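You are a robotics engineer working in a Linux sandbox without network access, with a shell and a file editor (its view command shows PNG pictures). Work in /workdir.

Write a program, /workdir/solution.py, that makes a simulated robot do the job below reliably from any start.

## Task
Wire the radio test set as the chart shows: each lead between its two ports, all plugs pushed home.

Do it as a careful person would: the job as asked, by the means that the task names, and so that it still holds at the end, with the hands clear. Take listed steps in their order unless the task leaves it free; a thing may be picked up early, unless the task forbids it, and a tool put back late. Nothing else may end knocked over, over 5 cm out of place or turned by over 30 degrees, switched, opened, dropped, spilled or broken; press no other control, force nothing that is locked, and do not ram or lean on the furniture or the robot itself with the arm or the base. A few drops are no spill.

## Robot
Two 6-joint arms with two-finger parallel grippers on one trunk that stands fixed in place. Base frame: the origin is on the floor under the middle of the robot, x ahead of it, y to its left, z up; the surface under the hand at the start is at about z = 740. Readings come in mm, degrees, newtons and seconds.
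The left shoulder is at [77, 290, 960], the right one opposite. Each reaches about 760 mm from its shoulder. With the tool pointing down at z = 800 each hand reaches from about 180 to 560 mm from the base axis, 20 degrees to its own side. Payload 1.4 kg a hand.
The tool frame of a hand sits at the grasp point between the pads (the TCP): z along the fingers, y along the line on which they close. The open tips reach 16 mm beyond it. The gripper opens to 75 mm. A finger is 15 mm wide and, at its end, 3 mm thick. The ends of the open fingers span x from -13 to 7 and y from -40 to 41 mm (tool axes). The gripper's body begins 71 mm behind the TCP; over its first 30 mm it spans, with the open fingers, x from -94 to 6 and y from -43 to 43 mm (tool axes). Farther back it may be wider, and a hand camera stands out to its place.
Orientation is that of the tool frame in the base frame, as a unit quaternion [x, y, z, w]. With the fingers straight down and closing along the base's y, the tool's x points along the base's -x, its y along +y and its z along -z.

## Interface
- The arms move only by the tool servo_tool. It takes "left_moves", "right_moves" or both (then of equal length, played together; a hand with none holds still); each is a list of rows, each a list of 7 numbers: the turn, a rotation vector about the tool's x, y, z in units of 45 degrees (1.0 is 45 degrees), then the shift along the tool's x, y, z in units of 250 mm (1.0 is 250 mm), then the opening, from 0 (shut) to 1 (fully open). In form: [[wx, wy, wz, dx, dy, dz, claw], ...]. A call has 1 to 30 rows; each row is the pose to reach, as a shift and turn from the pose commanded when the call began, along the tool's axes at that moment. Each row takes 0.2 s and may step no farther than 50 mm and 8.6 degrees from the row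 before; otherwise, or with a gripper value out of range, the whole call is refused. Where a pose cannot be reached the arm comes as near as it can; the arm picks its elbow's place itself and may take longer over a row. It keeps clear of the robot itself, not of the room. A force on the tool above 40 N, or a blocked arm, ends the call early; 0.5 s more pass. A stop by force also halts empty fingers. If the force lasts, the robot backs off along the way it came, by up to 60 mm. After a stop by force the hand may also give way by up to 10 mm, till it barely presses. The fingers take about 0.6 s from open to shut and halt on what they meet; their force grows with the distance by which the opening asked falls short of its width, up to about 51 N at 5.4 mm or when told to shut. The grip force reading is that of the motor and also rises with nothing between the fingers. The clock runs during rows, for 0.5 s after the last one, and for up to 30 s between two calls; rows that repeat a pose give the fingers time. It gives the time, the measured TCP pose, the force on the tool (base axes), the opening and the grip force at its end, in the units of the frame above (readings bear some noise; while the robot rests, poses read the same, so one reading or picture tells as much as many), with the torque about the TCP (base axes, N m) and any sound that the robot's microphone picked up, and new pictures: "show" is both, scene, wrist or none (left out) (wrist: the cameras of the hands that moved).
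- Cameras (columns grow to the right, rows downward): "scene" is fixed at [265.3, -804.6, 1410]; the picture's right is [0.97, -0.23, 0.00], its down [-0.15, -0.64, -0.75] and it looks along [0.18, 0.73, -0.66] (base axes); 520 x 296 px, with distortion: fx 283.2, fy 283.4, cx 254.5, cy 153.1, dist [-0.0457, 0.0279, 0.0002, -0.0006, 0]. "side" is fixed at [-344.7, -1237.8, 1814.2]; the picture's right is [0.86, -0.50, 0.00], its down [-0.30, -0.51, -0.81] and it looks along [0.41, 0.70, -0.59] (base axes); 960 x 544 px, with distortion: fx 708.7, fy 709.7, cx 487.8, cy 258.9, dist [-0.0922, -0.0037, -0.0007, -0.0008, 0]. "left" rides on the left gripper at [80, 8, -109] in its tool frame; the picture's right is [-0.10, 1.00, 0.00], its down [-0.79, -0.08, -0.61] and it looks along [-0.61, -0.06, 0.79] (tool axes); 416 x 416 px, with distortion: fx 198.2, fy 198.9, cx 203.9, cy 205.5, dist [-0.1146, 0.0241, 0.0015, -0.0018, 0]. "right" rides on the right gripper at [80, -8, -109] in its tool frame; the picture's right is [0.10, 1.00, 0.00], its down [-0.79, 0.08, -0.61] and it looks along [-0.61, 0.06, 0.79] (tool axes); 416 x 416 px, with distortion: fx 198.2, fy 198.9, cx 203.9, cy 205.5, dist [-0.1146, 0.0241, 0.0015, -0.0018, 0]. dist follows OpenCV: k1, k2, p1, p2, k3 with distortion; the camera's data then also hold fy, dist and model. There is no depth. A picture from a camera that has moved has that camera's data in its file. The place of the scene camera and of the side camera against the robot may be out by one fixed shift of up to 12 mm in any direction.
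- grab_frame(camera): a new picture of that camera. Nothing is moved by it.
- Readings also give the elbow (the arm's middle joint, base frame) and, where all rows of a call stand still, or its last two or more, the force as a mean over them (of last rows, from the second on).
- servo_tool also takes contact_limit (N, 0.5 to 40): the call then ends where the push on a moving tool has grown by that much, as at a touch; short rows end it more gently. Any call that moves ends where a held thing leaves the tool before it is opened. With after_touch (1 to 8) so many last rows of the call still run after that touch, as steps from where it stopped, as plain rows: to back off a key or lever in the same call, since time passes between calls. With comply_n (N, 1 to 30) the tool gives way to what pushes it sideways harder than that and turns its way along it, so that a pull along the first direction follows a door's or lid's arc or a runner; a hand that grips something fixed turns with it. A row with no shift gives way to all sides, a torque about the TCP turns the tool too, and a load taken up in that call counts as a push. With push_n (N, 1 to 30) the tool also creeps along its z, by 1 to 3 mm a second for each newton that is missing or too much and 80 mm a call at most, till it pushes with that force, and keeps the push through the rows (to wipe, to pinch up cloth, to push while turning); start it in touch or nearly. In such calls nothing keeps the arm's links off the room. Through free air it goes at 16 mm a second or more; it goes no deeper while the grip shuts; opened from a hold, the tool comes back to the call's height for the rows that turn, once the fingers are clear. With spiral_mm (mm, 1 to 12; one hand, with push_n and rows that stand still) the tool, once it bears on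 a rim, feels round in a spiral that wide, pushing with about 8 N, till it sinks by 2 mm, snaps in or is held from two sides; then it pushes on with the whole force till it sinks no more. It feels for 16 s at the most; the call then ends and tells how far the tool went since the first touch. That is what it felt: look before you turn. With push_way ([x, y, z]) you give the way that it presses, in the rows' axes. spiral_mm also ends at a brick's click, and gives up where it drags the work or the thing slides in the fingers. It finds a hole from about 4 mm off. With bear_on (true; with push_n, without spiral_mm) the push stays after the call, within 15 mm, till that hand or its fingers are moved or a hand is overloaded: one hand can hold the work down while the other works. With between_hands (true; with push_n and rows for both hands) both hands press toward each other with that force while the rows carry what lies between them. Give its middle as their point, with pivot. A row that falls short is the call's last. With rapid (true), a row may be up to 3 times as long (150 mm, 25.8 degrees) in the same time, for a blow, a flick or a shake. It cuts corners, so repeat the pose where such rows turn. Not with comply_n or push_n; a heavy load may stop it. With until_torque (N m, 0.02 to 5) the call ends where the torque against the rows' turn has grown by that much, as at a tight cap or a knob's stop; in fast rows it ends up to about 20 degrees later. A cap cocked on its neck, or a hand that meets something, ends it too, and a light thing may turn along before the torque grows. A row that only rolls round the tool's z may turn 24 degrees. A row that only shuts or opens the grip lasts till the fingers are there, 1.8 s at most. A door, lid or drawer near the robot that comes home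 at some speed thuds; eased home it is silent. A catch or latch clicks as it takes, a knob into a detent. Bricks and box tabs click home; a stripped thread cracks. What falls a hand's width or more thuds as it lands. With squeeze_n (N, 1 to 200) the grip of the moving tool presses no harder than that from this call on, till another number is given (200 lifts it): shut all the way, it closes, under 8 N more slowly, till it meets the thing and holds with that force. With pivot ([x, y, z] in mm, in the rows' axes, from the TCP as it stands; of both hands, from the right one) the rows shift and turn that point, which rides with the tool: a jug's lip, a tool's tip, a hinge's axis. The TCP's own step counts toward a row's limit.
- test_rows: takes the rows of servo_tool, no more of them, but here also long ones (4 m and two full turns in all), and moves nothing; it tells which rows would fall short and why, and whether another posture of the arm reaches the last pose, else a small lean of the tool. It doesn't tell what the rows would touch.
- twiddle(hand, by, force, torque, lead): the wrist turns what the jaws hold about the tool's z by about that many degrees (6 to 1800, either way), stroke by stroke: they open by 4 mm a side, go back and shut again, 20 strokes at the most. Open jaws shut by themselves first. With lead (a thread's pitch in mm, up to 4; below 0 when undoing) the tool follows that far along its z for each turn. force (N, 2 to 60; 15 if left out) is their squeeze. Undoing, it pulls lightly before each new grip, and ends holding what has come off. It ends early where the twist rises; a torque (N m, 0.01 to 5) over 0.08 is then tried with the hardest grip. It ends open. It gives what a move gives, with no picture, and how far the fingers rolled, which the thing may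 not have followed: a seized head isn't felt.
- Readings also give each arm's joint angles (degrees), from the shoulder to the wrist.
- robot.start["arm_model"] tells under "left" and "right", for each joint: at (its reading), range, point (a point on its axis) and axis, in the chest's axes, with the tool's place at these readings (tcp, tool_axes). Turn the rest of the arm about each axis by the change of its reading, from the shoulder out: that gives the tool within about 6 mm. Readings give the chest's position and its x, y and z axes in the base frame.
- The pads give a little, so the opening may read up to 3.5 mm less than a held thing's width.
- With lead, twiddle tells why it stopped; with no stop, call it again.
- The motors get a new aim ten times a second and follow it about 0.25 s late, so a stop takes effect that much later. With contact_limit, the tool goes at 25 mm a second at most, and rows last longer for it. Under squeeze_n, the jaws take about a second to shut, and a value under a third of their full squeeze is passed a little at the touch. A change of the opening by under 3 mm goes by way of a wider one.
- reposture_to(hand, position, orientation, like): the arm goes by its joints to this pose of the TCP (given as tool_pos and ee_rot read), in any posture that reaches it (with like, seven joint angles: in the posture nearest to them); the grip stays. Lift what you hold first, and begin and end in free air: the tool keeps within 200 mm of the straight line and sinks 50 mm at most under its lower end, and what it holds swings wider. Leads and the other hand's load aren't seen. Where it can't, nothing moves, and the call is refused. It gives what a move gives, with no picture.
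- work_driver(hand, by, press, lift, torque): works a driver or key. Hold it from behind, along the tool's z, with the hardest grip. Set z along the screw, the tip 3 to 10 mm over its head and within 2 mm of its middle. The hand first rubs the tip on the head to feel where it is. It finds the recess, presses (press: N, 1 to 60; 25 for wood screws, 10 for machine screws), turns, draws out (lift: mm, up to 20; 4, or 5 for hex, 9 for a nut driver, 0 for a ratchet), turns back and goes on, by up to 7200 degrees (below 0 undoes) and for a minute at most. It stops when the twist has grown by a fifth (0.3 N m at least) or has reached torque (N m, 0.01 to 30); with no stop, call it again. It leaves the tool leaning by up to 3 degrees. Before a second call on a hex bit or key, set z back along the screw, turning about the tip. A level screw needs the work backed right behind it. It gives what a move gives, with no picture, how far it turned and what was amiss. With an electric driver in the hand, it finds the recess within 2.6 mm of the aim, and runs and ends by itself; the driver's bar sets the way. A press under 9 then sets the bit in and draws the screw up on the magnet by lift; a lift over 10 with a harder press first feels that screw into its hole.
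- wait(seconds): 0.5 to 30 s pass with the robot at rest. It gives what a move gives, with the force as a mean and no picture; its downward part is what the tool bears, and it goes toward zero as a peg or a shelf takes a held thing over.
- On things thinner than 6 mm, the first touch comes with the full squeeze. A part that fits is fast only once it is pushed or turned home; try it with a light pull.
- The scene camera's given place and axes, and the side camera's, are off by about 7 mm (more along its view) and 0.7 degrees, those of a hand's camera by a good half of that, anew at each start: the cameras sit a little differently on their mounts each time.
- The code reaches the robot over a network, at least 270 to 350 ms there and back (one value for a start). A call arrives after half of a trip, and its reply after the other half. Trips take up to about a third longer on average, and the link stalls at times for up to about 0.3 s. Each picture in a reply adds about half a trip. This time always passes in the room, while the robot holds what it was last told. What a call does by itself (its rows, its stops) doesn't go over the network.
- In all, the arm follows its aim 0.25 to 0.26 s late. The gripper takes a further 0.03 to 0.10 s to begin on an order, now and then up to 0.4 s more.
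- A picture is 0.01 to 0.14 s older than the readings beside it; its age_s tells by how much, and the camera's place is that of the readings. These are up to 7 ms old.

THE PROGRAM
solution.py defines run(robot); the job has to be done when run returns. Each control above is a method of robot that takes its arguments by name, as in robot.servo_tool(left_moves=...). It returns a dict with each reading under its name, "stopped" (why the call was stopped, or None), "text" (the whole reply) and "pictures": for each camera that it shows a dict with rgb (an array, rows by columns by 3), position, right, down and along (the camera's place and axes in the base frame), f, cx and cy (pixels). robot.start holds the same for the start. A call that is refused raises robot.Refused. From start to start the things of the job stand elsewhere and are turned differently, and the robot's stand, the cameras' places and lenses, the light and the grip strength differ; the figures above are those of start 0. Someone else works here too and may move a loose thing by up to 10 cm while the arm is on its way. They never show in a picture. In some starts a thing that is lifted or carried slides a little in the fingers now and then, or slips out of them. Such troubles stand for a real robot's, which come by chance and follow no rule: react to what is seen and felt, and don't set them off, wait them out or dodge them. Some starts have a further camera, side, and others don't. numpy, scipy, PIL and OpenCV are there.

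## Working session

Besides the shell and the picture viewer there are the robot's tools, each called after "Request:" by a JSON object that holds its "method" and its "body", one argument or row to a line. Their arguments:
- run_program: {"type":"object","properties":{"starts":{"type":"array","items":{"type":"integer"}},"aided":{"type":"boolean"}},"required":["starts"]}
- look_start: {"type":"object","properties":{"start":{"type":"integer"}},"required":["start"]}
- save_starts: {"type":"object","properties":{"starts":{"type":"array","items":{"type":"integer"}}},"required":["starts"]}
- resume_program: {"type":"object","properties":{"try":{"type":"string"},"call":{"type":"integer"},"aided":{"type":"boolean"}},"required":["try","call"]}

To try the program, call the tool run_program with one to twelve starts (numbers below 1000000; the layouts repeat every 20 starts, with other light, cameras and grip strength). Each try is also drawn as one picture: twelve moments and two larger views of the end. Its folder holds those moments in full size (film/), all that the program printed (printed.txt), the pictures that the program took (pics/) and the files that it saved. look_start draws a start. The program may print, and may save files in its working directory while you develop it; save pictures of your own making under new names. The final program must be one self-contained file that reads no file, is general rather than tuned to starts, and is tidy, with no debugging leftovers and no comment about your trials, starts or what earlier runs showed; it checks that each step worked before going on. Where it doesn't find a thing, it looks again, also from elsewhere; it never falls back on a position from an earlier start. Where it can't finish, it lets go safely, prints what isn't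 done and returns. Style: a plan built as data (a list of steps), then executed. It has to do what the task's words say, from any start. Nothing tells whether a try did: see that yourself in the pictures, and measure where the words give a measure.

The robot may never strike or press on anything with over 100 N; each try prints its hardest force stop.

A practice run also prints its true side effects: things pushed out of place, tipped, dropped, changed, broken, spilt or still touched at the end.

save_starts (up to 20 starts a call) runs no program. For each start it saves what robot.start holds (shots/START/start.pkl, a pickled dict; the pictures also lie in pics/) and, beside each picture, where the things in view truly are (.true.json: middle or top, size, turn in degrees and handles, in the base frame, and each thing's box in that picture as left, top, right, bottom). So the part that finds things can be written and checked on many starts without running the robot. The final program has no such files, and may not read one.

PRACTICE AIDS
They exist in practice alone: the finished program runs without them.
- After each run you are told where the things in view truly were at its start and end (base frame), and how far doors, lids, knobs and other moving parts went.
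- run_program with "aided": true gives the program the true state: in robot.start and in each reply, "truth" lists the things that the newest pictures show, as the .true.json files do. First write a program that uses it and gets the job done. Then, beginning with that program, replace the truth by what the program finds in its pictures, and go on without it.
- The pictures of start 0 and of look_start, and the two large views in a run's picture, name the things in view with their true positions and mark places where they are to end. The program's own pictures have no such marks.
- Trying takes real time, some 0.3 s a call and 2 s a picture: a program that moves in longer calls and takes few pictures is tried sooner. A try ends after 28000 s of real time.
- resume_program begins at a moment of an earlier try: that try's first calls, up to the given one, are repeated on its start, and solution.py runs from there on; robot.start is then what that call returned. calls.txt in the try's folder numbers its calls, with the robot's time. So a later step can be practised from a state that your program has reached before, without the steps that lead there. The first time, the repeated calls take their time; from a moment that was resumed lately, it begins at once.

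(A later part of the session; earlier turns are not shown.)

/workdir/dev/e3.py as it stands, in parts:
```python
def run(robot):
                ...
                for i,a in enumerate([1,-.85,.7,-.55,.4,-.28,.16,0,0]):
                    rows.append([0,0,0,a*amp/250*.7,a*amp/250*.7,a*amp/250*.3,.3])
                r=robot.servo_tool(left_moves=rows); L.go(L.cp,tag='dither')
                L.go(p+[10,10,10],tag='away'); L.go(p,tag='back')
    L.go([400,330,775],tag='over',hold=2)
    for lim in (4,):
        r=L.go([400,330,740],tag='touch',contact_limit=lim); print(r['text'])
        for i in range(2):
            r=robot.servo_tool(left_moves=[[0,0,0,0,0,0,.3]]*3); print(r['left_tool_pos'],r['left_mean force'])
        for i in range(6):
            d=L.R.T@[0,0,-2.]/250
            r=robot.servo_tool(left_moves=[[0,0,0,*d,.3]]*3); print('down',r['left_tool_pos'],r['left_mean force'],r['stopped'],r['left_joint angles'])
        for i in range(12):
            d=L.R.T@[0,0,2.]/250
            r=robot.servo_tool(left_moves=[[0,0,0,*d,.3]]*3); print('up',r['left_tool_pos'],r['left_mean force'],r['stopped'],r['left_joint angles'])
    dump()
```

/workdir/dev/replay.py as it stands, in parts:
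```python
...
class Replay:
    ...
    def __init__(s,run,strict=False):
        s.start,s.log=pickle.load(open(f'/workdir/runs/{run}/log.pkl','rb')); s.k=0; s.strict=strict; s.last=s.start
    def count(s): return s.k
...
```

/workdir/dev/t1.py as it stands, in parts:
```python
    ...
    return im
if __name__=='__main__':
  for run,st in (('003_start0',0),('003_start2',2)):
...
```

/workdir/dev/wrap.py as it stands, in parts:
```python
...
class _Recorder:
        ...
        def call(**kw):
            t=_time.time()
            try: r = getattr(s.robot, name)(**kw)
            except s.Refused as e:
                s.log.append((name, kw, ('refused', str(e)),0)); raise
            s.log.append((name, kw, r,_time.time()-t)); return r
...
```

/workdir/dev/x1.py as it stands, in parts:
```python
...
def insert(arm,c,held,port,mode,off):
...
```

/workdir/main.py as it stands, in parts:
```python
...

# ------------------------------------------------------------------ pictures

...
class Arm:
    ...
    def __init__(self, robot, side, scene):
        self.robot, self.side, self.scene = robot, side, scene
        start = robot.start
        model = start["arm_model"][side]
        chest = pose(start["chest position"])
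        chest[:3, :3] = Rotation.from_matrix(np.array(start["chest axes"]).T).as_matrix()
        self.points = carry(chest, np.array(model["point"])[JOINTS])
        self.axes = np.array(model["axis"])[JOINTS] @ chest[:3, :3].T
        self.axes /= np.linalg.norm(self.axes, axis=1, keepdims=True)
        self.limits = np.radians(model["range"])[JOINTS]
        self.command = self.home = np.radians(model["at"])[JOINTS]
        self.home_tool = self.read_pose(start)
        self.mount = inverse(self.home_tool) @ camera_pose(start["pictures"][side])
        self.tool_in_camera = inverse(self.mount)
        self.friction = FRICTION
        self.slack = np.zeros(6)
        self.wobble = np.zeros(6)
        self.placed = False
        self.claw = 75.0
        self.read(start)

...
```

View /workdir/runs/013_start0/film.png

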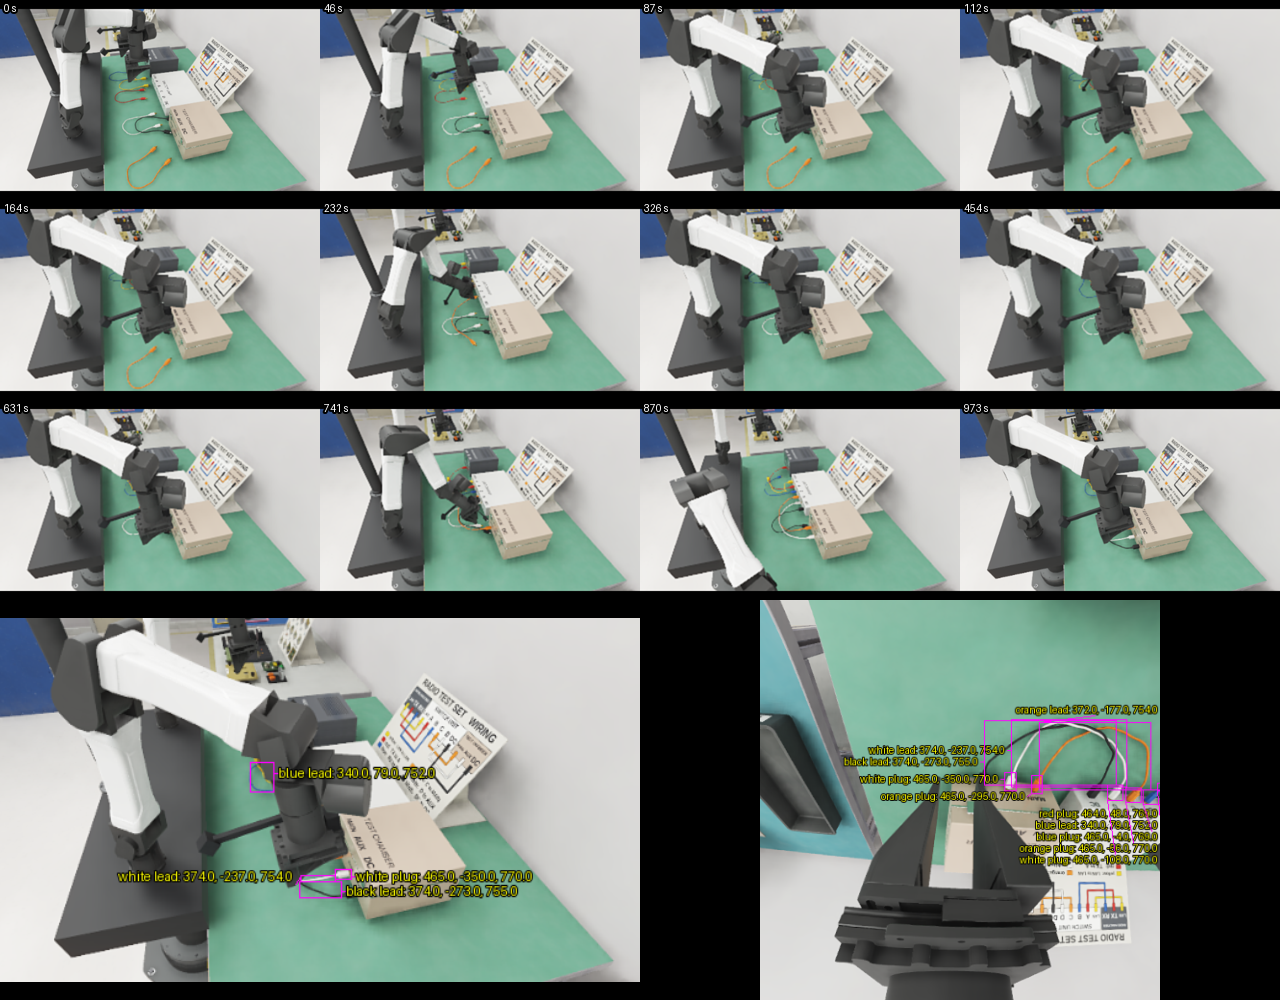

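```bash
cd /workdir && ls -la --time-style=full-iso runs/013_start2 runs/013_start0 | head -40; cat runs/013_start2/notes.txt | cut -c1-200 | sed 's/ f\[[^]]*\]//' | grep -v -E " (ready|shut|standoff) " 
```

```text
runs/013_start0:
total 55424
drwxr-xr-x  4 agent agent     4096 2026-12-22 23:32:15.982242970 +0000 .
drwxr-xr-x 16 agent agent     4096 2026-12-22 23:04:57.870316536 +0000 ..
-rw-r--r--  1 agent agent     8052 1970-01-01 00:00:00.000000000 +0000 calls.txt
drwxr-xr-x  2 agent agent     4096 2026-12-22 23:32:15.950242972 +0000 film
-rw-r--r--  1 agent agent  1194348 1970-01-01 00:00:00.000000000 +0000 film.png
-rw-r--r--  1 agent agent 55351079 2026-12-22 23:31:39.114244626 +0000 log.pkl
-rw-r--r--  1 agent agent    68798 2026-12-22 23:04:58.913130632 +0000 main.py
-rw-r--r--  1 agent agent    21356 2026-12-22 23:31:35.928530011 +0000 notes.txt
drwxr-xr-x  2 agent agent    12288 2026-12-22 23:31:35.633507680 +0000 pics
-rw-r--r--  1 agent agent       81 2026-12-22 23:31:39.118244626 +0000 printed.txt
-rw-r--r--  1 agent agent    69882 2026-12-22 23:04:57.876269515 +0000 solution.py

runs/013_start2:
total 60468
drwxr-xr-x  4 agent agent     4096 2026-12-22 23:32:17.606242897 +0000 .
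drwxr-xr-x 16 agent agent     4096 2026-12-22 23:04:57.870316536 +0000 ..
-rw-r--r--  1 agent agent     9869 1970-01-01 00:00:00.000000000 +0000 calls.txt
drwxr-xr-x  2 agent agent     4096 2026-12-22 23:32:17.570242899 +0000 film
-rw-r--r--  1 agent agent  1274986 1970-01-01 00:00:00.000000000 +0000 film.png
-rw-r--r--  1 agent agent 60425191 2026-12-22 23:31:34.910244815 +0000 log.pkl
-rw-r--r--  1 agent agent    68798 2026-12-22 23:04:55.676998650 +0000 main.py
-rw-r--r--  1 agent agent    24649 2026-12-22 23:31:32.169728489 +0000 notes.txt
drwxr-xr-x  2 agent agent    12288 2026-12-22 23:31:32.003405469 +0000 pics
-rw-r--r--  1 agent agent      105 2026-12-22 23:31:34.914244815 +0000 printed.txt
-rw-r--r--  1 agent agent    69882 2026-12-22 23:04:54.652439053 +0000 solution.py
4 14s l survey left [15, 0, 9] ['switch', 'analyser'] [536.2 -176. 0.4 533.6 144.4 1. 0. 0. 0. ]
6 24s l stock {'yellow': [(386, -25, -4), (393, 60, -4), 0], 'red': [(424, -156, -1), (424, -241, -6), 0], 'blue': [(503, 207, 9), (494, 290, 6), 0], 'orange': [0], 'white': [(466, -203, 2), (469, -29
10 40s r survey right [13, 16, 18] ['switch', 'analyser', 'chamber'] [525.8 -178.5 0.1 525.2 141.8 0.4 526.7 -498.4 0.3]
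12 49s r stock {'yellow': [(386, -25, -4), (393, 60, -4), 0], 'red': [(424, -156, -1), (424, -241, -6), 0], 'blue': [(503, 207, 9), (494, 290, 6), 0], 'orange': [(360, -401, -17), (331, -485, -17), 3]
== connect yellow ('switch', 'LAN')
13 54s r locate 10 [0.73, 0.7] [(385, 58, -3), (376, -28, -6)]
13 54s r grip right ('work',) 0 work 0 False False
14 58s r hover 15 0.54 [1.8 0.3 -0.7 0.9 2.9 0.8]
17 64s r down [-1. -2.2 -1.9] [('yel', 388, -29, 747, -5, 90)]
18 66s r down [-0.9 -1.7 -1.6] [('yel', 388, -29, 747, -5, 90)]
19 67s r down [-0.4 -0.6 -1.5] [('yel', 388, -29, 747, -5, 90)]
21 72s r in hand 0.4 [-0.1 0. 1.5 0. 0. 0. ] [1.4 0.1 -1.6 -0. 0. 0. ] [('yel', 487, -48, 773, -1, 93)]
23 78s r probe [4.2 -0.3 -0.1] [('yel', 508, -50, 769, 0, 93)]
24 82s r push snap 9.4 [-0.4 0.2 0.1 0.2 -0.3 -0.3] [('yel', 517, -50, 770, -1, 90)]
== connect yellow ('analyser', 'LAN')
27 89s r locate 7 [0.73] [(389, 58, 22)]
27 29s l grip left ('work',) 0 work 0 False False
29 99s l hover 4 0.54 [0.3 0.3 -0.9 -1.1 3.6 0.1]
33 106s l down [8.9 -11.2 13.1] [('yel', 400, 68, 747, 37, 90)]
34 108s l down [8.9 -8.3 12.3] [('yel', 400, 68, 747, 37, 90)]
35 110s l down [8.8 -7.9 12.3] [('yel', 400, 68, 747, 37, 90)]
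38 117s l locate 9 [0.66] [(390, 65, 36)]
38 117s l grip left ('body 0', 18, 0, 0) 41 work 0 False (390, 65, 0)
39 120s l hover 2 0.65 [0.8 -1.4 -1.3 -0.8 5.6 0.5]
41 125s l down [-0.4 0.5 -1. ] [('yel', 400, 68, 747, 37, 90)]
46 135s l locate 9 [0.67] [(392, 68, 37)]
46 135s l grip left ('body 0', 4, 0, 0) 44 work 0 False (392, 68, 0)
47 140s l hover 0 0.65 [-0.7 -0.1 -0.7 -1.7 -0.4 0.9]
49 144s l down [0.9 0.1 -1.2] [('yel', 401, 72, 747, 38, 90)]
54 154s l locate 9 [0.68] [(400, 72, 31)]
54 154s l grip left ('body 0', 33, 0, 0) 46 work 0 False (382, 72, 0)
55 158s l hover 3 0.61 [1.2 0.2 -1.1 -0.5 3.6 0.7]
57 162s l down [-0.7 3.4 -0.1] [('yel', 410, 76, 747, 32, 90)]
58 164s l down [-0.7 3.4 -0.2] [('yel', 410, 76, 747, 32, 90)]
59 165s l down [-0.6 3.5 -0.1] [('yel', 410, 76, 747, 32, 90)]
64 176s l locate 8 [0.66] [(388, 79, 40)]
64 176s l grip left ('body 7', 18, 0, 0) 48 work 0 False (388, 79, 0)
65 180s l hover 0 0.64 [-1.1 -0.5 -1.4 -1.6 1.5 0.2]
67 184s l down [-0.6 0.1 -0.9] [('yel', 397, 84, 747, 41, 90)]
72 199s l locate 9 [0.66] [(393, 79, 34)]
72 199s l grip left ('body -7', 18, 0, 0) 48 work 0 False (393, 79, 0)
73 203s l hover 0 0.64 [1. -0.6 -1.2 -0.3 5.2 0.2]
75 207s l down [-0.1 -0.7 0.2] [('yel', 403, 83, 747, 35, 90)]
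80 218s l locate 10 [0.67] [(397, 84, 39)]
80 218s l grip left ('body -7', 4, 0, 0) 51 work 0 False (397, 84, 0)
81 221s l hover 0 0.65 [-0.8 -0.3 -0.8 -0.2 0.7 0.9]
83 225s l down [0.5 0.6 -1.1] [('yel', 406, 89, 747, 39, 90)]
88 236s l locate 10 [0.65] [(398, 89, 35)]
88 236s l grip left ('body 7', 4, 0, 0) 51 work 0 False (398, 89, 0)
89 239s l hover 0 0.67 [-1. -0.1 -0.9 0.5 -0.7 1.4]
91 243s l down [-0.3 0.1 -0.8] [('yel', 407, 93, 747, 36, 90)]
== connect red ('analyser', 'TX')
97 265s r locate 10 [0.86, 0.81] [(414, -160, -1), (413, -246, -5)]
97 260s l grip left ('work',) 0 work 0 False False
99 275s l hover 12 0.46 [-0.7 1. -0.8 1.2 2.6 -1.2]
101 279s l down [-1.5 2.8 0.3] [('red', 424, -160, 747, -1, 90)]
102 280s l down [1.7 -2.6 0.6] [('red', 424, -160, 747, -1, 90)]
103 282s l down [1.9 -3.9 1.5] [('red', 424, -160, 747, -1, 90)]
105 289s l in hand 0.31 [-2.2 0. -1.7 0. 0. 0. ] [-0.1 0.1 1.3 0.7 -0.3 -0.2] [('red', 495, 136, 770, -1, 98)]
109 297s l probe [1.4 0.4 -0.6] [('red', 510, 140, 768, 0, 96)]
110 301s l push snap 11.9 [2.3 0.8 -2.8 -0.3 0.2 0.4] [('red', 515, 140, 770, 0, 89)]
== connect red ('switch', 'A')
114 312s r locate 7 [0.66] [(399, -193, -92)]
114 309s l grip left ('body 7', 33, 0, 0) 53 work 58 False (417, -139, 0)
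116 322s l hover 7 0.43 [0.1 1.2 -0.7 -0.2 4.6 0.3]
120 329s l down [-0.1 -0.2 -0. ] [('red', 402, -202, 747, 268, 89)]
126 349s r locate 7 [0.83] [(423, -132, -48)]
126 349s r grip right ('work',) 0 work 0 False False
127 353s r hover 6 0.33 [-16. 2.5 -0.9 4.9 1.7 -5.4]
129 357s r down [0.1 -1.2 -1.4] [('red', 430, -138, 747, -47, 88)]
130 359s r down [1.2 2.5 -1.2] [('red', 430, -138, 747, -47, 88)]
131 360s r down [0.6 3.4 -0.7] [('red', 430, -138, 747, -47, 88)]
133 366s r in hand 0.17 [-0.8 0. 0.8 0. 0. 0. ] [0.8 0. -0.3 0.4 1.4 0.1] [('red', 492, -100, 772, 0, 96)]
137 375s r probe [2.6 -1.2 -0.2] [('red', 509, -102, 769, 0, 94)]
138 379s r push snap 10.6 [0.5 -1.2 -1.6 0.5 0.3 -0.6] [('red', 515, -102, 771, 0, 87)]
== connect blue ('switch', 'B')
142 390s l locate 5 [0.87, 0.84] [(496, 201, 5), (488, 287, 5)]
142 390s l grip left ('body 0', 48, 0, 0) 51 work 0 False (460, 183, 0)
143 395s l hover 3 0.78 [-1.4 0.3 0.9 0.5 -0.9 -0.1]
145 400s l down [-1. 1.3 1.5] [('blu', 505, 201, 747, 5, 90)]
146 401s l down [-0. 0.4 1.7] [('blu', 505, 201, 747, 5, 90)]
147 403s l down [0.5 0.4 1.4] [('blu', 505, 201, 747, 5, 90)]
152 414s l locate 3 [0.89, 0.84] [(462, 187, 0), (487, 287, 5)]
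152 386s r grip right ('work',) 0 work 0 False False
154 424s r hover 2 0.85 [-1.5 0.4 0. 1.5 0.8 -0.4]
158 431s r down [-0.4 -0.1 0.9] [('blu', 472, 182, 747, -1, 90)]
160 438s r in hand 0.2 [0.5 0. -0.7 0. 0. 0. ] [0.1 0.2 -0.3 0.4 -0. 0. ] [('blu', 493, -153, 770, 1, 99), ('whi', 476, -152, 747, 7, 90)]
164 447s r probe [1.4 -0.5 -1.2] [('blu', 509, -154, 768, 0, 97), ('whi', 476, -152, 747, 7, 90)]
165 451s r push snap 12.1 [2.4 -0.5 -2.3 0.5 0.5 -0.5] [('blu', 515, -154, 769, 0, 93), ('whi', 476, -152, 747, 7, 90)]
== connect blue ('analyser', 'RX')
169 462s l locate 4 [0.62] [(419, 134, 67)]
170 466s l locate 3 [0.82] [(420, 136, 62)]
170 466s l grip left ('body 7', 18, 0, 0) 48 work 408 False (366, 100, 31)
171 470s l hover 3 0.66 [0.2 -0. -0.6 -1.7 6.9 -2.7]
174 476s l down [0.6 -1.3 1.6] [('blu', 426, 139, 747, 65, 90)]
175 477s l down [0.1 -2. 0.1] [('blu', 426, 139, 747, 65, 90)]
180 488s l locate 6 [0.83] [(366, 94, 76)]
180 458s r grip right ('work',) 0 work 0 False False
182 498s r hover 5 0.68 [-3.3 -0.5 -0.6 -3.6 2.4 -2.8]
184 502s r down [-1.5 0.6 -1. ] [('blu', 371, 99, 747, 73, 89)]
186 509s r in hand 0.21 [1.4 0. 1.2 0. 0. 0. ] [-0.1 0. -2.3 -0.6 0.4 0.1] [('blu', 492, 91, 773, 1, 97)]
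188 515s r probe [0.9 -1.5 1.5] [('blu', 508, 84, 768, 1, 95)]
189 519s r push snap 11.9 [-0.2 -1. -2. 0.5 -0.2 -0.4] [('blu', 515, 85, 770, 1, 88)]
== connect orange ('chamber', 'MAIN')
192 528s r locate 6 [0.76, 0.71] [(359, -403, -17), (332, -484, -17)]
192 528s r grip right ('work',) 6 work 6 False False
193 531s r hover 8 0.53 [-1.7 0.5 -0.8 -2.3 2.6 -0.1]
197 539s r down [-1.3 2.4 -0.3] [('ora', 341, -487, 747, -17, 90)]
199 544s r in hand 0.35 [0.5 0. -0.2 0. 0. 0. ] [0.5 -0. -2.7 -0.5 0.7 0.1] [('ora', 494, -447, 771, 0, 99)]
201 550s r probe [0.2 0.1 0.8] [('ora', 510, -445, 768, 0, 97)]
202 554s r push 12.7 [5.4 1. -5. -0.1 1.7 0.6] [('ora', 511, -445, 767, 0, 100)]
203 558s r push 7.4 [5.8 0.7 -2.8 0. 1.2 0.3] [('ora', 512, -445, 765, -1, 106)]
204 561s r in hand 0.35 [0.5 0. -0.2 0. 0. 0. ] [-0.6 -0.1 -1.8 -0.4 -0.6 0. ] [('ora', 498, -444, 775, -1, 103)]
207 568s r probe [0.3 1.1 -1.8] [('ora', 510, -445, 767, -2, 100)]
208 572s r push 12.9 [5.7 1.4 -4. -0.2 1.8 0.9] [('ora', 511, -445, 766, -1, 103)]
209 576s r push 7.1 [7. 0.4 -2.8 0.1 1.4 0.6] [('ora', 512, -445, 765, -1, 108)]
210 579s r in hand 0.31 [0.5 0. -0.2 0. 0. 0. ] [0.4 -0.4 3. 1.2 -0.6 0.1] [('ora', 498, -446, 778, -2, 114)]
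213 586s r probe [0.1 0.9 -7.6] [('ora', 508, -445, 763, -3, 110)]
214 588s r probe [1.9 1.1 -8.3] [('ora', 509, -445, 763, -3, 110)]
215 592s r push 12.8 [8.3 0.8 -2.5 0.2 1.8 0.5] [('ora', 510, -445, 763, -3, 112)]
216 595s r in hand 0.31 [0.5 0. -0.2 0. 0. 0. ] [0.4 0.5 5.1 0.1 -0.6 0.4] [('ora', 493, -444, 777, -4, 123)]
220 604s r probe [0.5 0.4 -6.3] [('ora', 507, -445, 768, -4, 120)]
221 606s r probe [2.8 0.5 -12.4] [('ora', 510, -445, 761, -4, 118)]
222 608s r in hand 0.3 [0.5 0. -0.2 0. 0. 0. ] [0.5 -0.4 5.1 0.2 -0.1 -0. ] [('ora', 496, -441, 778, -4, 123)]
224 615s r probe [0.7 0.1 -6.3] [('ora', 507, -446, 767, -5, 119)]
225 617s r probe [3.1 1. -12.1] [('ora', 509, -445, 761, -5, 117)]
226 620s r in hand 0.32 [0.5 0. -0.2 0. 0. 0. ] [0.4 0.4 4.6 -0.8 -0.6 0.4] [('ora', 495, -443, 776, -4, 122)]
230 628s r probe [0.6 2.5 -5.6] [('ora', 507, -443, 768, -5, 120)]
231 630s r probe [2.7 1.1 -12.3] [('ora', 509, -445, 761, -6, 118)]
232 633s r in hand 0.31 [0.5 0. -0.2 0. 0. 0. ] [0.5 0.2 4.9 -0.5 -0.3 0. ] [('ora', 496, -442, 779, -5, 122)]
234 639s r probe [0.4 -6.1 -5.3] [('ora', 507, -452, 768, -5, 119)]
235 641s r probe [0.6 -5. -11.2] [('ora', 507, -451, 763, -6, 118)]
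240 654s r locate 9 [0.77, 0.71] [(457, -438, 17), (408, -361, 26)]
240 654s r grip right ('body 0', 33, 0, 0) 46 work 0 False (439, -456, 0)
241 658s r hover 11 0.77 [-0.2 -0.1 0.3 0.5 0.9 -0. ]
243 662s r down [0.4 -0.5 -0.8] [('ora', 466, -437, 747, 17, 90)]
248 672s r locate 9 [0.76, 0.7] [(440, -452, 10), (408, -361, 26)]
248 672s r grip right ('body 0', 18, 0, 0) 41 work 0 False (440, -452, 0)
249 675s r hover 12 0.79 [-0.4 -0. 0.4 0.6 0.1 -0.2]
252 681s r down [-0. -0.2 -1.4] [('ora', 448, -452, 747, 9, 90)]
253 682s r down [-1.7 -0.3 -2.3] [('ora', 448, -452, 747, 9, 90)]
254 684s r down [-1.2 -0.2 -2.4] [('ora', 448, -452, 747, 9, 90)]
259 693s r locate 9 [0.78, 0.73] [(440, -450, 12), (408, -361, 26)]
259 693s r grip right ('body 7', 18, 0, 0) 48 work 0 False (440, -450, 6)
260 698s r hover 12 0.78 [-0.3 -0.2 0.4 1.4 0.5 -0.2]
262 702s r down [0.2 0.8 -0.8] [('ora', 449, -450, 747, 12, 90)]
267 712s r locate 9 [0.77, 0.72] [(439, -448, 11), (408, -361, 26)]
267 712s r grip right ('body -7', 18, 0, 0) 48 work 0 False (439, -466, 0)
268 715s r hover 10 0.79 [-0.2 0.1 0.4 1.3 -0. 0.1]
270 720s r down [-0.5 -0.2 -0.2] [('ora', 448, -448, 747, 11, 90)]
275 729s r locate 8 [0.79, 0.71] [(440, -464, 7), (408, -361, 26)]
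275 729s r grip right ('body 0', 48, 0, 0) 51 work 0 False (440, -464, 0)
276 733s r hover 12 0.64 [0.2 -0.1 0. -0.1 1.3 0.4]
279 739s r down [-0.2 0.6 -0.3] [('ora', 449, -464, 747, 7, 90)]
284 749s r locate 8 [0.75, 0.68] [(438, -462, 5), (408, -361, 26)]
284 749s r grip right ('body 7', 33, 0, 0) 53 work 0 False (438, -462, 0)
285 753s r hover 10 0.76 [-0. -0. 0.3 1. 0.8 -0.5]
287 757s r down [-0.6 -1. -1.2] [('ora', 447, -463, 747, 5, 90)]
288 759s r down [0.7 1.3 -2. ] [('ora', 447, -463, 747, 5, 90)]
289 760s r down [0.9 1.9 -2.6] [('ora', 447, -463, 747, 5, 90)]
294 770s r locate 8 [0.74, 0.7] [(437, -464, 6), (408, -361, 26)]
294 770s r grip right ('body -7', 33, 0, 0) 53 work 0 False (437, -464, 0)
295 774s r hover 11 0.74 [-0.1 0. 0.2 -0.1 0.9 -0.1]
297 778s r down [-0.2 0.3 -0.9] [('ora', 446, -464, 747, 6, 90)]
== connect orange ('switch', 'C')
302 788s r locate 9 [0.77, 0.74] [(408, -361, 26), (437, -463, 6)]
302 788s r grip right ('work',) 0 work 0 False False
303 792s r hover 8 0.6 [-0.9 -0.3 -0.1 -1.2 2.1 0.5]
305 796s r down [0.2 -1.3 0. ] [('ora', 416, -359, 747, 26, 90)]
307 802s r in hand 0.33 [-0.5 0. -0.1 0. 0. 0. ] [0.5 0.1 -2.3 0.1 0.6 0.1] [('ora', 492, -200, 773, 2, 98)]
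309 808s r probe [2.8 -0.1 0.8] [('ora', 510, -206, 768, 0, 97)]
310 812s r push snap 10.4 [1.3 -0.5 -2.1 -0. -0.3 0. ] [('ora', 515, -206, 769, 0, 93)]
== connect white ('chamber', 'AUX')
313 819s r locate 7 [0.9, 0.9, 0.38, 0.35] [(458, -291, -11), (467, -152, 7)]
313 819s r grip right ('work',) 0 work 0 False False
314 823s r hover 11 0.93 [-0.9 0.4 0.4 -0.2 0.1 0.4]
316 827s r down [-1.2 -0.2 -1.1] [('whi', 466, -294, 747, -11, 90)]
318 833s r in hand 0.14 [1.2 0. 1.1 0. 0. 0. ] [-0. -0.1 -0.7 0. -0. -0.1] [('whi', 492, -504, 771, -1, 99)]
320 839s r probe [1.8 0.2 -0.3] [('whi', 509, -500, 768, 0, 97)]
321 843s r push snap 11.3 [0.8 1.1 -1.9 -0.4 -0.1 0.6] [('whi', 515, -500, 770, 0, 90)]
== connect white ('switch', 'D')
324 851s r locate 7 [0.73, 0.42, 0.42] [(466, -203, 71)]
324 851s r grip right ('cable 0', 33, 0, 0) 81 work 502 True (448, -257, 0)
325 856s r hover 5 0.74 [-0.7 -0.1 0.3 1.6 -0.7 -0.8]
327 861s r down [-0.6 1. -1. ]
332 872s r locate 6 [0.72, 0.47] [(450, -216, 61)]
332 872s r grip right ('boot', 18, 0, 0) 66 work 110 True (450, -252, 0)
333 877s r hover 4 0.87 [-0.3 0. 0.2 -0.8 -0.5 -0.5]
336 883s r down [1. 0.9 -0.8] [('whi', 456, -211, 747, 59, 90)]
340 891s r locate 5 [0.7, 0.45] [(450, -216, 60)]
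340 891s r grip right ('boot', 33, 0, 0) 71 work 154 True (450, -252, 0)
341 896s r hover 5 0.89 [-0.8 -0.1 0.4 -1. 0.8 0.5]
343 900s r down [-0.6 0.3 -1.7] [('whi', 455, -211, 747, 60, 90)]
344 902s r down [-0.1 -0.3 -1.3] [('whi', 455, -211, 747, 60, 90)]
345 903s r down [0. -0.1 -1.9] [('whi', 455, -211, 747, 60, 90)]
349 912s r locate 5 [0.7, 0.49] [(452, -214, 60)]
349 912s r grip right ('boot', 48, 0, 0) 76 work 172 True (452, -250, 0)
350 917s r hover 5 0.83 [-0.5 -0.1 0.2 -1. 0.7 0.4]
353 922s r down [0.5 0.6 -0.4] [('whi', 458, -210, 747, 60, 90)]
357 932s r locate 5 [0.72, 0.45] [(455, -211, 62)]
357 932s r grip right ('cable 0', 18, 0, 0) 76 work 242 True (455, -247, 0)
358 936s r hover 5 0.86 [-0.4 0.1 0.1 0.1 -0.7 -0.1]
360 940s r down [-0.9 2.2 -1.5]
361 942s r down [0.3 0.4 -1.2] [('whi', 461, -206, 747, 62, 90)]
362 943s r down [0.1 -0.1 -1.7]
367 954s r locate 6 [0.91, 0.43] [(456, -226, 47)]
367 954s r grip right ('work',) 0 work 0 False False
368 959s r hover 5 0.86 [-0.5 -0.1 0.2 -1.5 0.3 0.8]
371 965s r down [-0.2 -0.1 -0.9] [('whi', 463, -223, 747, 47, 90)]
373 971s r in hand 0.23 [-1. 0. 0.9 0. 0. 0. ] [0.6 -0.1 5.3 0.4 0.5 -0.3] [('whi', 492, -253, 771, 1, 98)]
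375 976s r probe [2.8 0. -0.5] [('whi', 509, -258, 768, -1, 97)]
376 980s r push snap 10.4 [1. 0.5 -2. 0.2 0.4 -0.3] [('whi', 515, -258, 770, 0, 90)]
== connect black ('switch', 'DC')
379 987s r locate 9 [0.73, 0.43] [(449, -405, -1)]
380 990s r locate 10 [0.87, 0.53] [(449, -405, -2), (399, -384, -42)]
380 990s r grip right ('cable 2', 33, 0, 0) 102 work 715 False (435, -366, 0)
381 996s r hover 3 0.51 [-3. 1.3 0.1 -2.8 -0.6 3. ]
384 1002s r down [0.8 -3.5 1. ]
385 1003s r down [1.6 -3.1 1.2]
386 1005s r down [0.5 -3.4 0.5]
390 1015s r locate 7 [0.89, 0.65] [(449, -405, -1), (401, -385, -42)]
390 1015s r grip right ('cable 3', 48, 180, 0) 127 work 429 False (455, -313, -21)
391 1025s r hover 4 0.45 [6.8 2.4 -0.2 -19.3 -1.5 -16. ]
393 1030s r down [-0.6 -0.4 -0.3]
398 1043s r locate 6 [0.86, 0.84] [(455, -318, -10), (449, -405, -3)]
398 1043s r grip right ('work',) 0 work 0 False False
399 1046s r hover 9 0.89 [-0.6 -0. -0.1 -0.3 -0.7 -0.3]
402 1052s r down [0.2 -0.1 -1.1]
404 1056s r in hand 0.57 [-0.7 0. 1.2 0. 0. 0. ] [0. -0.1 -1.4 -0.7 0.2 0. ]
408 1065s r probe [3. 0. -0.9]
409 1069s r push snap 11.3 [1.1 -0.8 -2.1 -0.1 0.1 0.3]
== connect black ('chamber', 'DC')
412 1076s r locate 9 [0.89] [(450, -405, -3)]
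412 1076s r grip right ('work',) 0 work 0 False False
413 1080s r hover 7 0.9 [-0.5 0. -0.2 -0.2 0. -0.2]
417 1088s r down [0.1 1.2 -0.5]
419 1093s r in hand 0.66 [-1.6 0. 0.4 0. 0. 0. ] [0. -0.1 -0.4 -0.1 -0.1 0. ]
423 1102s r probe [2. 0. -1.6]
424 1106s r push snap 12.5 [0.7 0.8 -1. -0.4 0.2 0.6]
== inspect
428 1116s l seat yellow ('analyser', 'LAN') -0.0 [0. -0. 0. 30. -0. -0.]
428 1116s l seat red ('analyser', 'TX') 0.79 [-2.3 -0.4 0.1 46.2 0.4 0.1]
428 1116s l seat blue ('analyser', 'RX') 0.81 [-2.3 -0.4 0.1 -2.8 0.4 0.5]
430 1125s r seat yellow ('switch', 'LAN') 0.7 [-0.1 -0.3 -0.4 5.9 0.9 0.6]
430 1125s r seat red ('switch', 'A') 0.8 [-2.1 -0.1 -0.1 -0.8 0.9 -0.4]
430 1125s r seat blue ('switch', 'B') 0.87 [-3.1 0.1 -0.2 0.8 0.3 -0.8]
431 1128s r seat orange ('switch', 'C') 0.82 [-1.8 0.2 0.1 -2.7 0.5 -2.7]
431 1128s r seat white ('switch', 'D') 0.82 [-2.8 -0.1 0.1 -0.4 -0.4 -0. ]
431 1128s r seat black ('switch', 'DC') 0.83 [-1.5 -0.3 0.3 -0.8 -1.1 0.8]
432 1132s r seat orange ('chamber', 'MAIN') 0.0 [-0.4 0. -0. -0. 0. 0. ]
432 1132s r seat white ('chamber', 'AUX') 0.87 [-2.7 0.4 0.1 -0.3 -0. -1. ]
432 1132s r seat black ('chamber', 'DC') 0.74 [-1.3 0.2 0.1 -1.9 -0.5 -0.6]
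== park left
== park right
```

```bash
cd /workdir && cat > dev/pics.py <<'EOF'
"""pics.py RUN out call... : montage of the pictures of these calls (ranges a-b allowed)"""
import sys,pickle,numpy as np,cv2
def load(run): return pickle.load(open(f'/workdir/runs/{run}/log.pkl','rb'))
def tile(ims,cols):
    h=max(i.shape[0] for i in ims); w=max(i.shape[1] for i in ims)
    ims=[np.pad(i,((0,h-i.shape[0]),(0,w-i.shape[1]),(0,0))) for i in ims]
    while len(ims)%cols: ims.append(ims[0]*0)
    return np.vstack([np.hstack(ims[k:k+cols]) for k in range(0,len(ims),cols)])
def save(ims,out,cols): cv2.imwrite(f'/workdir/v/{out}.png',tile(ims,cols)[...,::-1])
def label(im,t):
    im=np.ascontiguousarray(im); cv2.putText(im,str(t),(4,14),0,.5,(255,0,255),1); return im
if __name__=='__main__':
    run,out=sys.argv[1:3]; _,log=load(run); calls=[]; crop=None; sc=1; cols=4
    for a in sys.argv[3:]:
        if a.startswith('crop='): crop=list(map(int,a[5:].split(',')))
        elif a.startswith('s='): sc=float(a[2:])
        elif a.startswith('c='): cols=int(a[2:])
        elif '-' in a: x,y=map(int,a.split('-')); calls+=range(x,y+1)
        else: calls.append(int(a))
    ims=[]
    for k in calls:
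        r=log[k-1][2]
        for n,p in (r.get('pictures',{}) if isinstance(r,dict) else {}).items():
            im=p['rgb'][::-1,::-1]
            if crop: im=im[crop[1]:crop[3],crop[0]:crop[2]]
            ims.append(label(cv2.resize(im,None,fx=sc,fy=sc,interpolation=cv2.INTER_CUBIC),k))
    save(ims,out,min(cols,len(ims)))
EOF
python - <<'EOF'
import sys; sys.path.insert(0,'dev')
from pics import *
for run in ('013_start0','013_start2'):
    _,log=load(run)
    for k,(n,kw,r,t) in enumerate(log,1):
        if isinstance(r,dict) and (r.get('heard') not in (None,'snap','') or r['stopped'] or 'reach' in r['text']): print(run,k,r.get('heard'),r['stopped'],r['text'][:200].replace('\n',' ') if 'reach' in r['text'] else '')
_,log=load('013_start2')
for k in range(28,46): 
    r=log[k-1][2]; print(k,r['left_joint angles'],r['left_tool_pos'],r['left_wrist_force'],r['left_grip_width'], r['right_tool_pos'])
print(log[32][2]['text'])
s,_=load('013_start2'); print(s['arm_model']['left'])
EOF
python dev/pics.py 013_start0 a 98-132
```

```text
013_start0 115 pop None 
013_start0 296 None None clock: 791.3 left_tool_pos: [308.4, 469.6, 961.1] left_ee_rot: [0.01, 0.999, -0.003, 0.031] left_wrist_force: [0.2, -0.1, 0.4] left_ft_torque: [-0.03, -0.01, 0.04] left_grip_width: 26.4 left_grip_forc
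28 [-32.3, 9.1, 0.0, 98.7, 66.7, 87.4, -29.1] [304.8, 470.8, 959.3] [-0.4, -1.4, -0.9] 26.2 [314.7, -477.0, 956.9]
29 [50.7, 33.6, 0.0, 114.1, 16.4, 135.3, 69.5] [377.9, 52.5, 788.4] [0.3, 1.8, 1.4] 26.2 [314.5, -477.2, 957.2]
30 [50.3, 36.5, 0.0, 113.9, 11.1, 135.3, 68.3] [387.0, 46.0, 774.6] [-1.1, 0.8, 1.5] 26.2 [314.6, -477.4, 957.4]
31 [50.2, 36.3, 0.0, 115.2, 12.0, 135.3, 68.3] [380.3, 55.5, 770.1] [0.0, -2.7, -1.6] 26.2 [314.6, -477.5, 957.4]
32 [50.1, 36.2, 0.0, 113.4, 12.8, 135.3, 68.9] [387.1, 47.4, 777.7] [0.2, 0.5, -1.0] 26.2 [314.4, -477.3, 957.7]
33 [50.2, 37.9, 0.0, 113.9, 7.6, 136.9, 69.0] [395.7, 42.6, 771.3] [0.2, -0.9, 6.0] 26.2 [314.5, -477.5, 957.8]
34 [50.3, 37.9, 0.0, 114.1, 7.6, 137.2, 68.0] [394.4, 45.0, 770.7] [0.1, -0.5, 6.9] 26.0 [314.6, -477.6, 957.9]
35 [50.5, 37.9, 0.0, 114.2, 7.6, 137.5, 68.3] [393.7, 44.7, 770.7] [1.0, 0.5, 6.4] 26.2 [314.6, -477.7, 958.0]
36 [50.5, 38.0, 0.0, 114.2, 7.6, 137.6, 68.3] [393.7, 44.8, 770.7] [0.3, -0.1, 8.0] 26.2 [314.7, -477.8, 958.0]
37 [53.1, 31.4, 0.0, 113.3, 17.6, 138.7, 72.0] [378.2, 38.2, 811.1] [0.5, -0.2, -2.0] 26.2 [315.0, -478.0, 958.0]
38 [34.0, 42.4, 0.0, 82.1, 53.0, 93.0, 37.2] [389.7, 56.3, 823.2] [-3.4, 1.4, -0.4] 26.2 [315.1, -478.1, 958.1]
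39 [37.2, 38.5, 0.0, 95.7, 41.2, 107.6, 75.4] [393.1, 59.4, 793.4] [1.8, -1.3, -1.5] 26.2 [315.2, -478.3, 958.3]
40 [37.2, 41.4, 0.0, 96.0, 38.2, 107.5, 75.8] [394.1, 57.9, 772.4] [0.8, -0.6, 1.4] 26.2 [315.3, -478.4, 958.3]
41 [37.3, 42.9, 0.0, 97.4, 35.0, 107.3, 75.8] [392.8, 57.8, 757.5] [-0.6, 0.9, 2.1] 26.2 [315.3, -478.5, 958.4]
42 [37.2, 43.0, 0.0, 97.4, 35.0, 107.2, 75.8] [392.7, 57.7, 757.2] [-0.9, 0.9, 2.5] 14.5 [315.3, -478.5, 958.4]
43 [36.8, 39.8, 0.0, 103.7, 23.4, 100.6, 38.5] [386.0, 60.3, 757.3] [-0.6, 0.4, 0.9] 14.5 [315.2, -478.9, 958.6]
44 [36.8, 39.9, 0.0, 103.7, 23.4, 100.5, 38.5] [385.9, 60.4, 757.0] [-1.0, 1.1, 3.4] 26.5 [315.3, -479.0, 958.6]
45 [37.4, 32.9, 0.0, 102.6, 31.4, 100.7, 39.2] [380.2, 59.9, 805.4] [0.3, -0.9, -1.8] 26.5 [315.3, -479.0, 958.6]
clock: 106.3
left_tool_pos: [395.7, 42.6, 771.3]
left_ee_rot: [-0.217, 0.879, 0.057, 0.42]
left_wrist_force: [0.2, -0.9, 6.0]
left_mean force: [-0.34, -0.42, 6.53]
left_ft_torque: [0.08, 0.04, 0.0]
left_grip_width: 26.2
left_grip_force: 0.0
left_joint angles: [50.2, 37.9, 0.0, 113.9, 7.6, 136.9, 69.0]
left_elbow: [176.9, 160.0, 1167.9]
right_tool_pos: [314.5, -477.5, 957.8]
right_ee_rot: [-0.01, 0.995, -0.009, 0.103]
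right_wrist_force: [-1.8, 0.9, -0.9]
right_mean force: [-1.96, 1.73, -1.24]
right_ft_torque: [-0.06, 0.02, -0.05]
right_grip_width: 26.5
right_grip_force: 0.0
right_joint angles: [-33.4, 6.8, 0.0, 101.5, 61.3, 84.3, -34.1]
right_elbow: [103.1, -327.7, 1221.9]
left joints allow a turn about the tool's z of: [200.0, -40.0]
chest position: [-0.1, 0.0, 960.2]
chest axes: [[1.0, 0.0, 0.0001], [0.0, 1.0, 0.0], [-0.0001, 0.0, 1.0]]
{'at': [-20.53, 6.43, 0.0, 97.83, 76.74, 90.43, -19.96], 'range': [[-148.0, 173.0], [-88.0, 118.0], [0.0, 0.0], [2.0, 175.0], [-88.0, 88.0], [2.0, 178.0], [-118.0, 118.0]], 'point': [[60.0, 300.0, -40.9], [78.7, 307.0, 0.0], [78.7, 307.0, 0.0], [106.4, 317.4, 262.3], [342.7, 405.8, 260.1], [378.4, 419.2, 185.4], [340.8, 405.4, 150.8]], 'axis': [[0.0, 0.0, -1.0], [-0.3507, 0.9365, 0.0], [0.0, 0.0, 0.0], [-0.3507, 0.9365, 0.0], [-0.3507, 0.9365, 0.0], [0.9364, 0.3506, -0.0176], [0.0191, -0.0009, 0.9998]], 'slides': [False, False, False, False, False, False, False], 'tcp': [294.3, 405.1, 20.7], 'tool_axes': [[-0.9998, -0.0099, 0.0191], [-0.0099, 1.0, 0.0011], [-0.0191, 0.0009, -0.9998]]}
```

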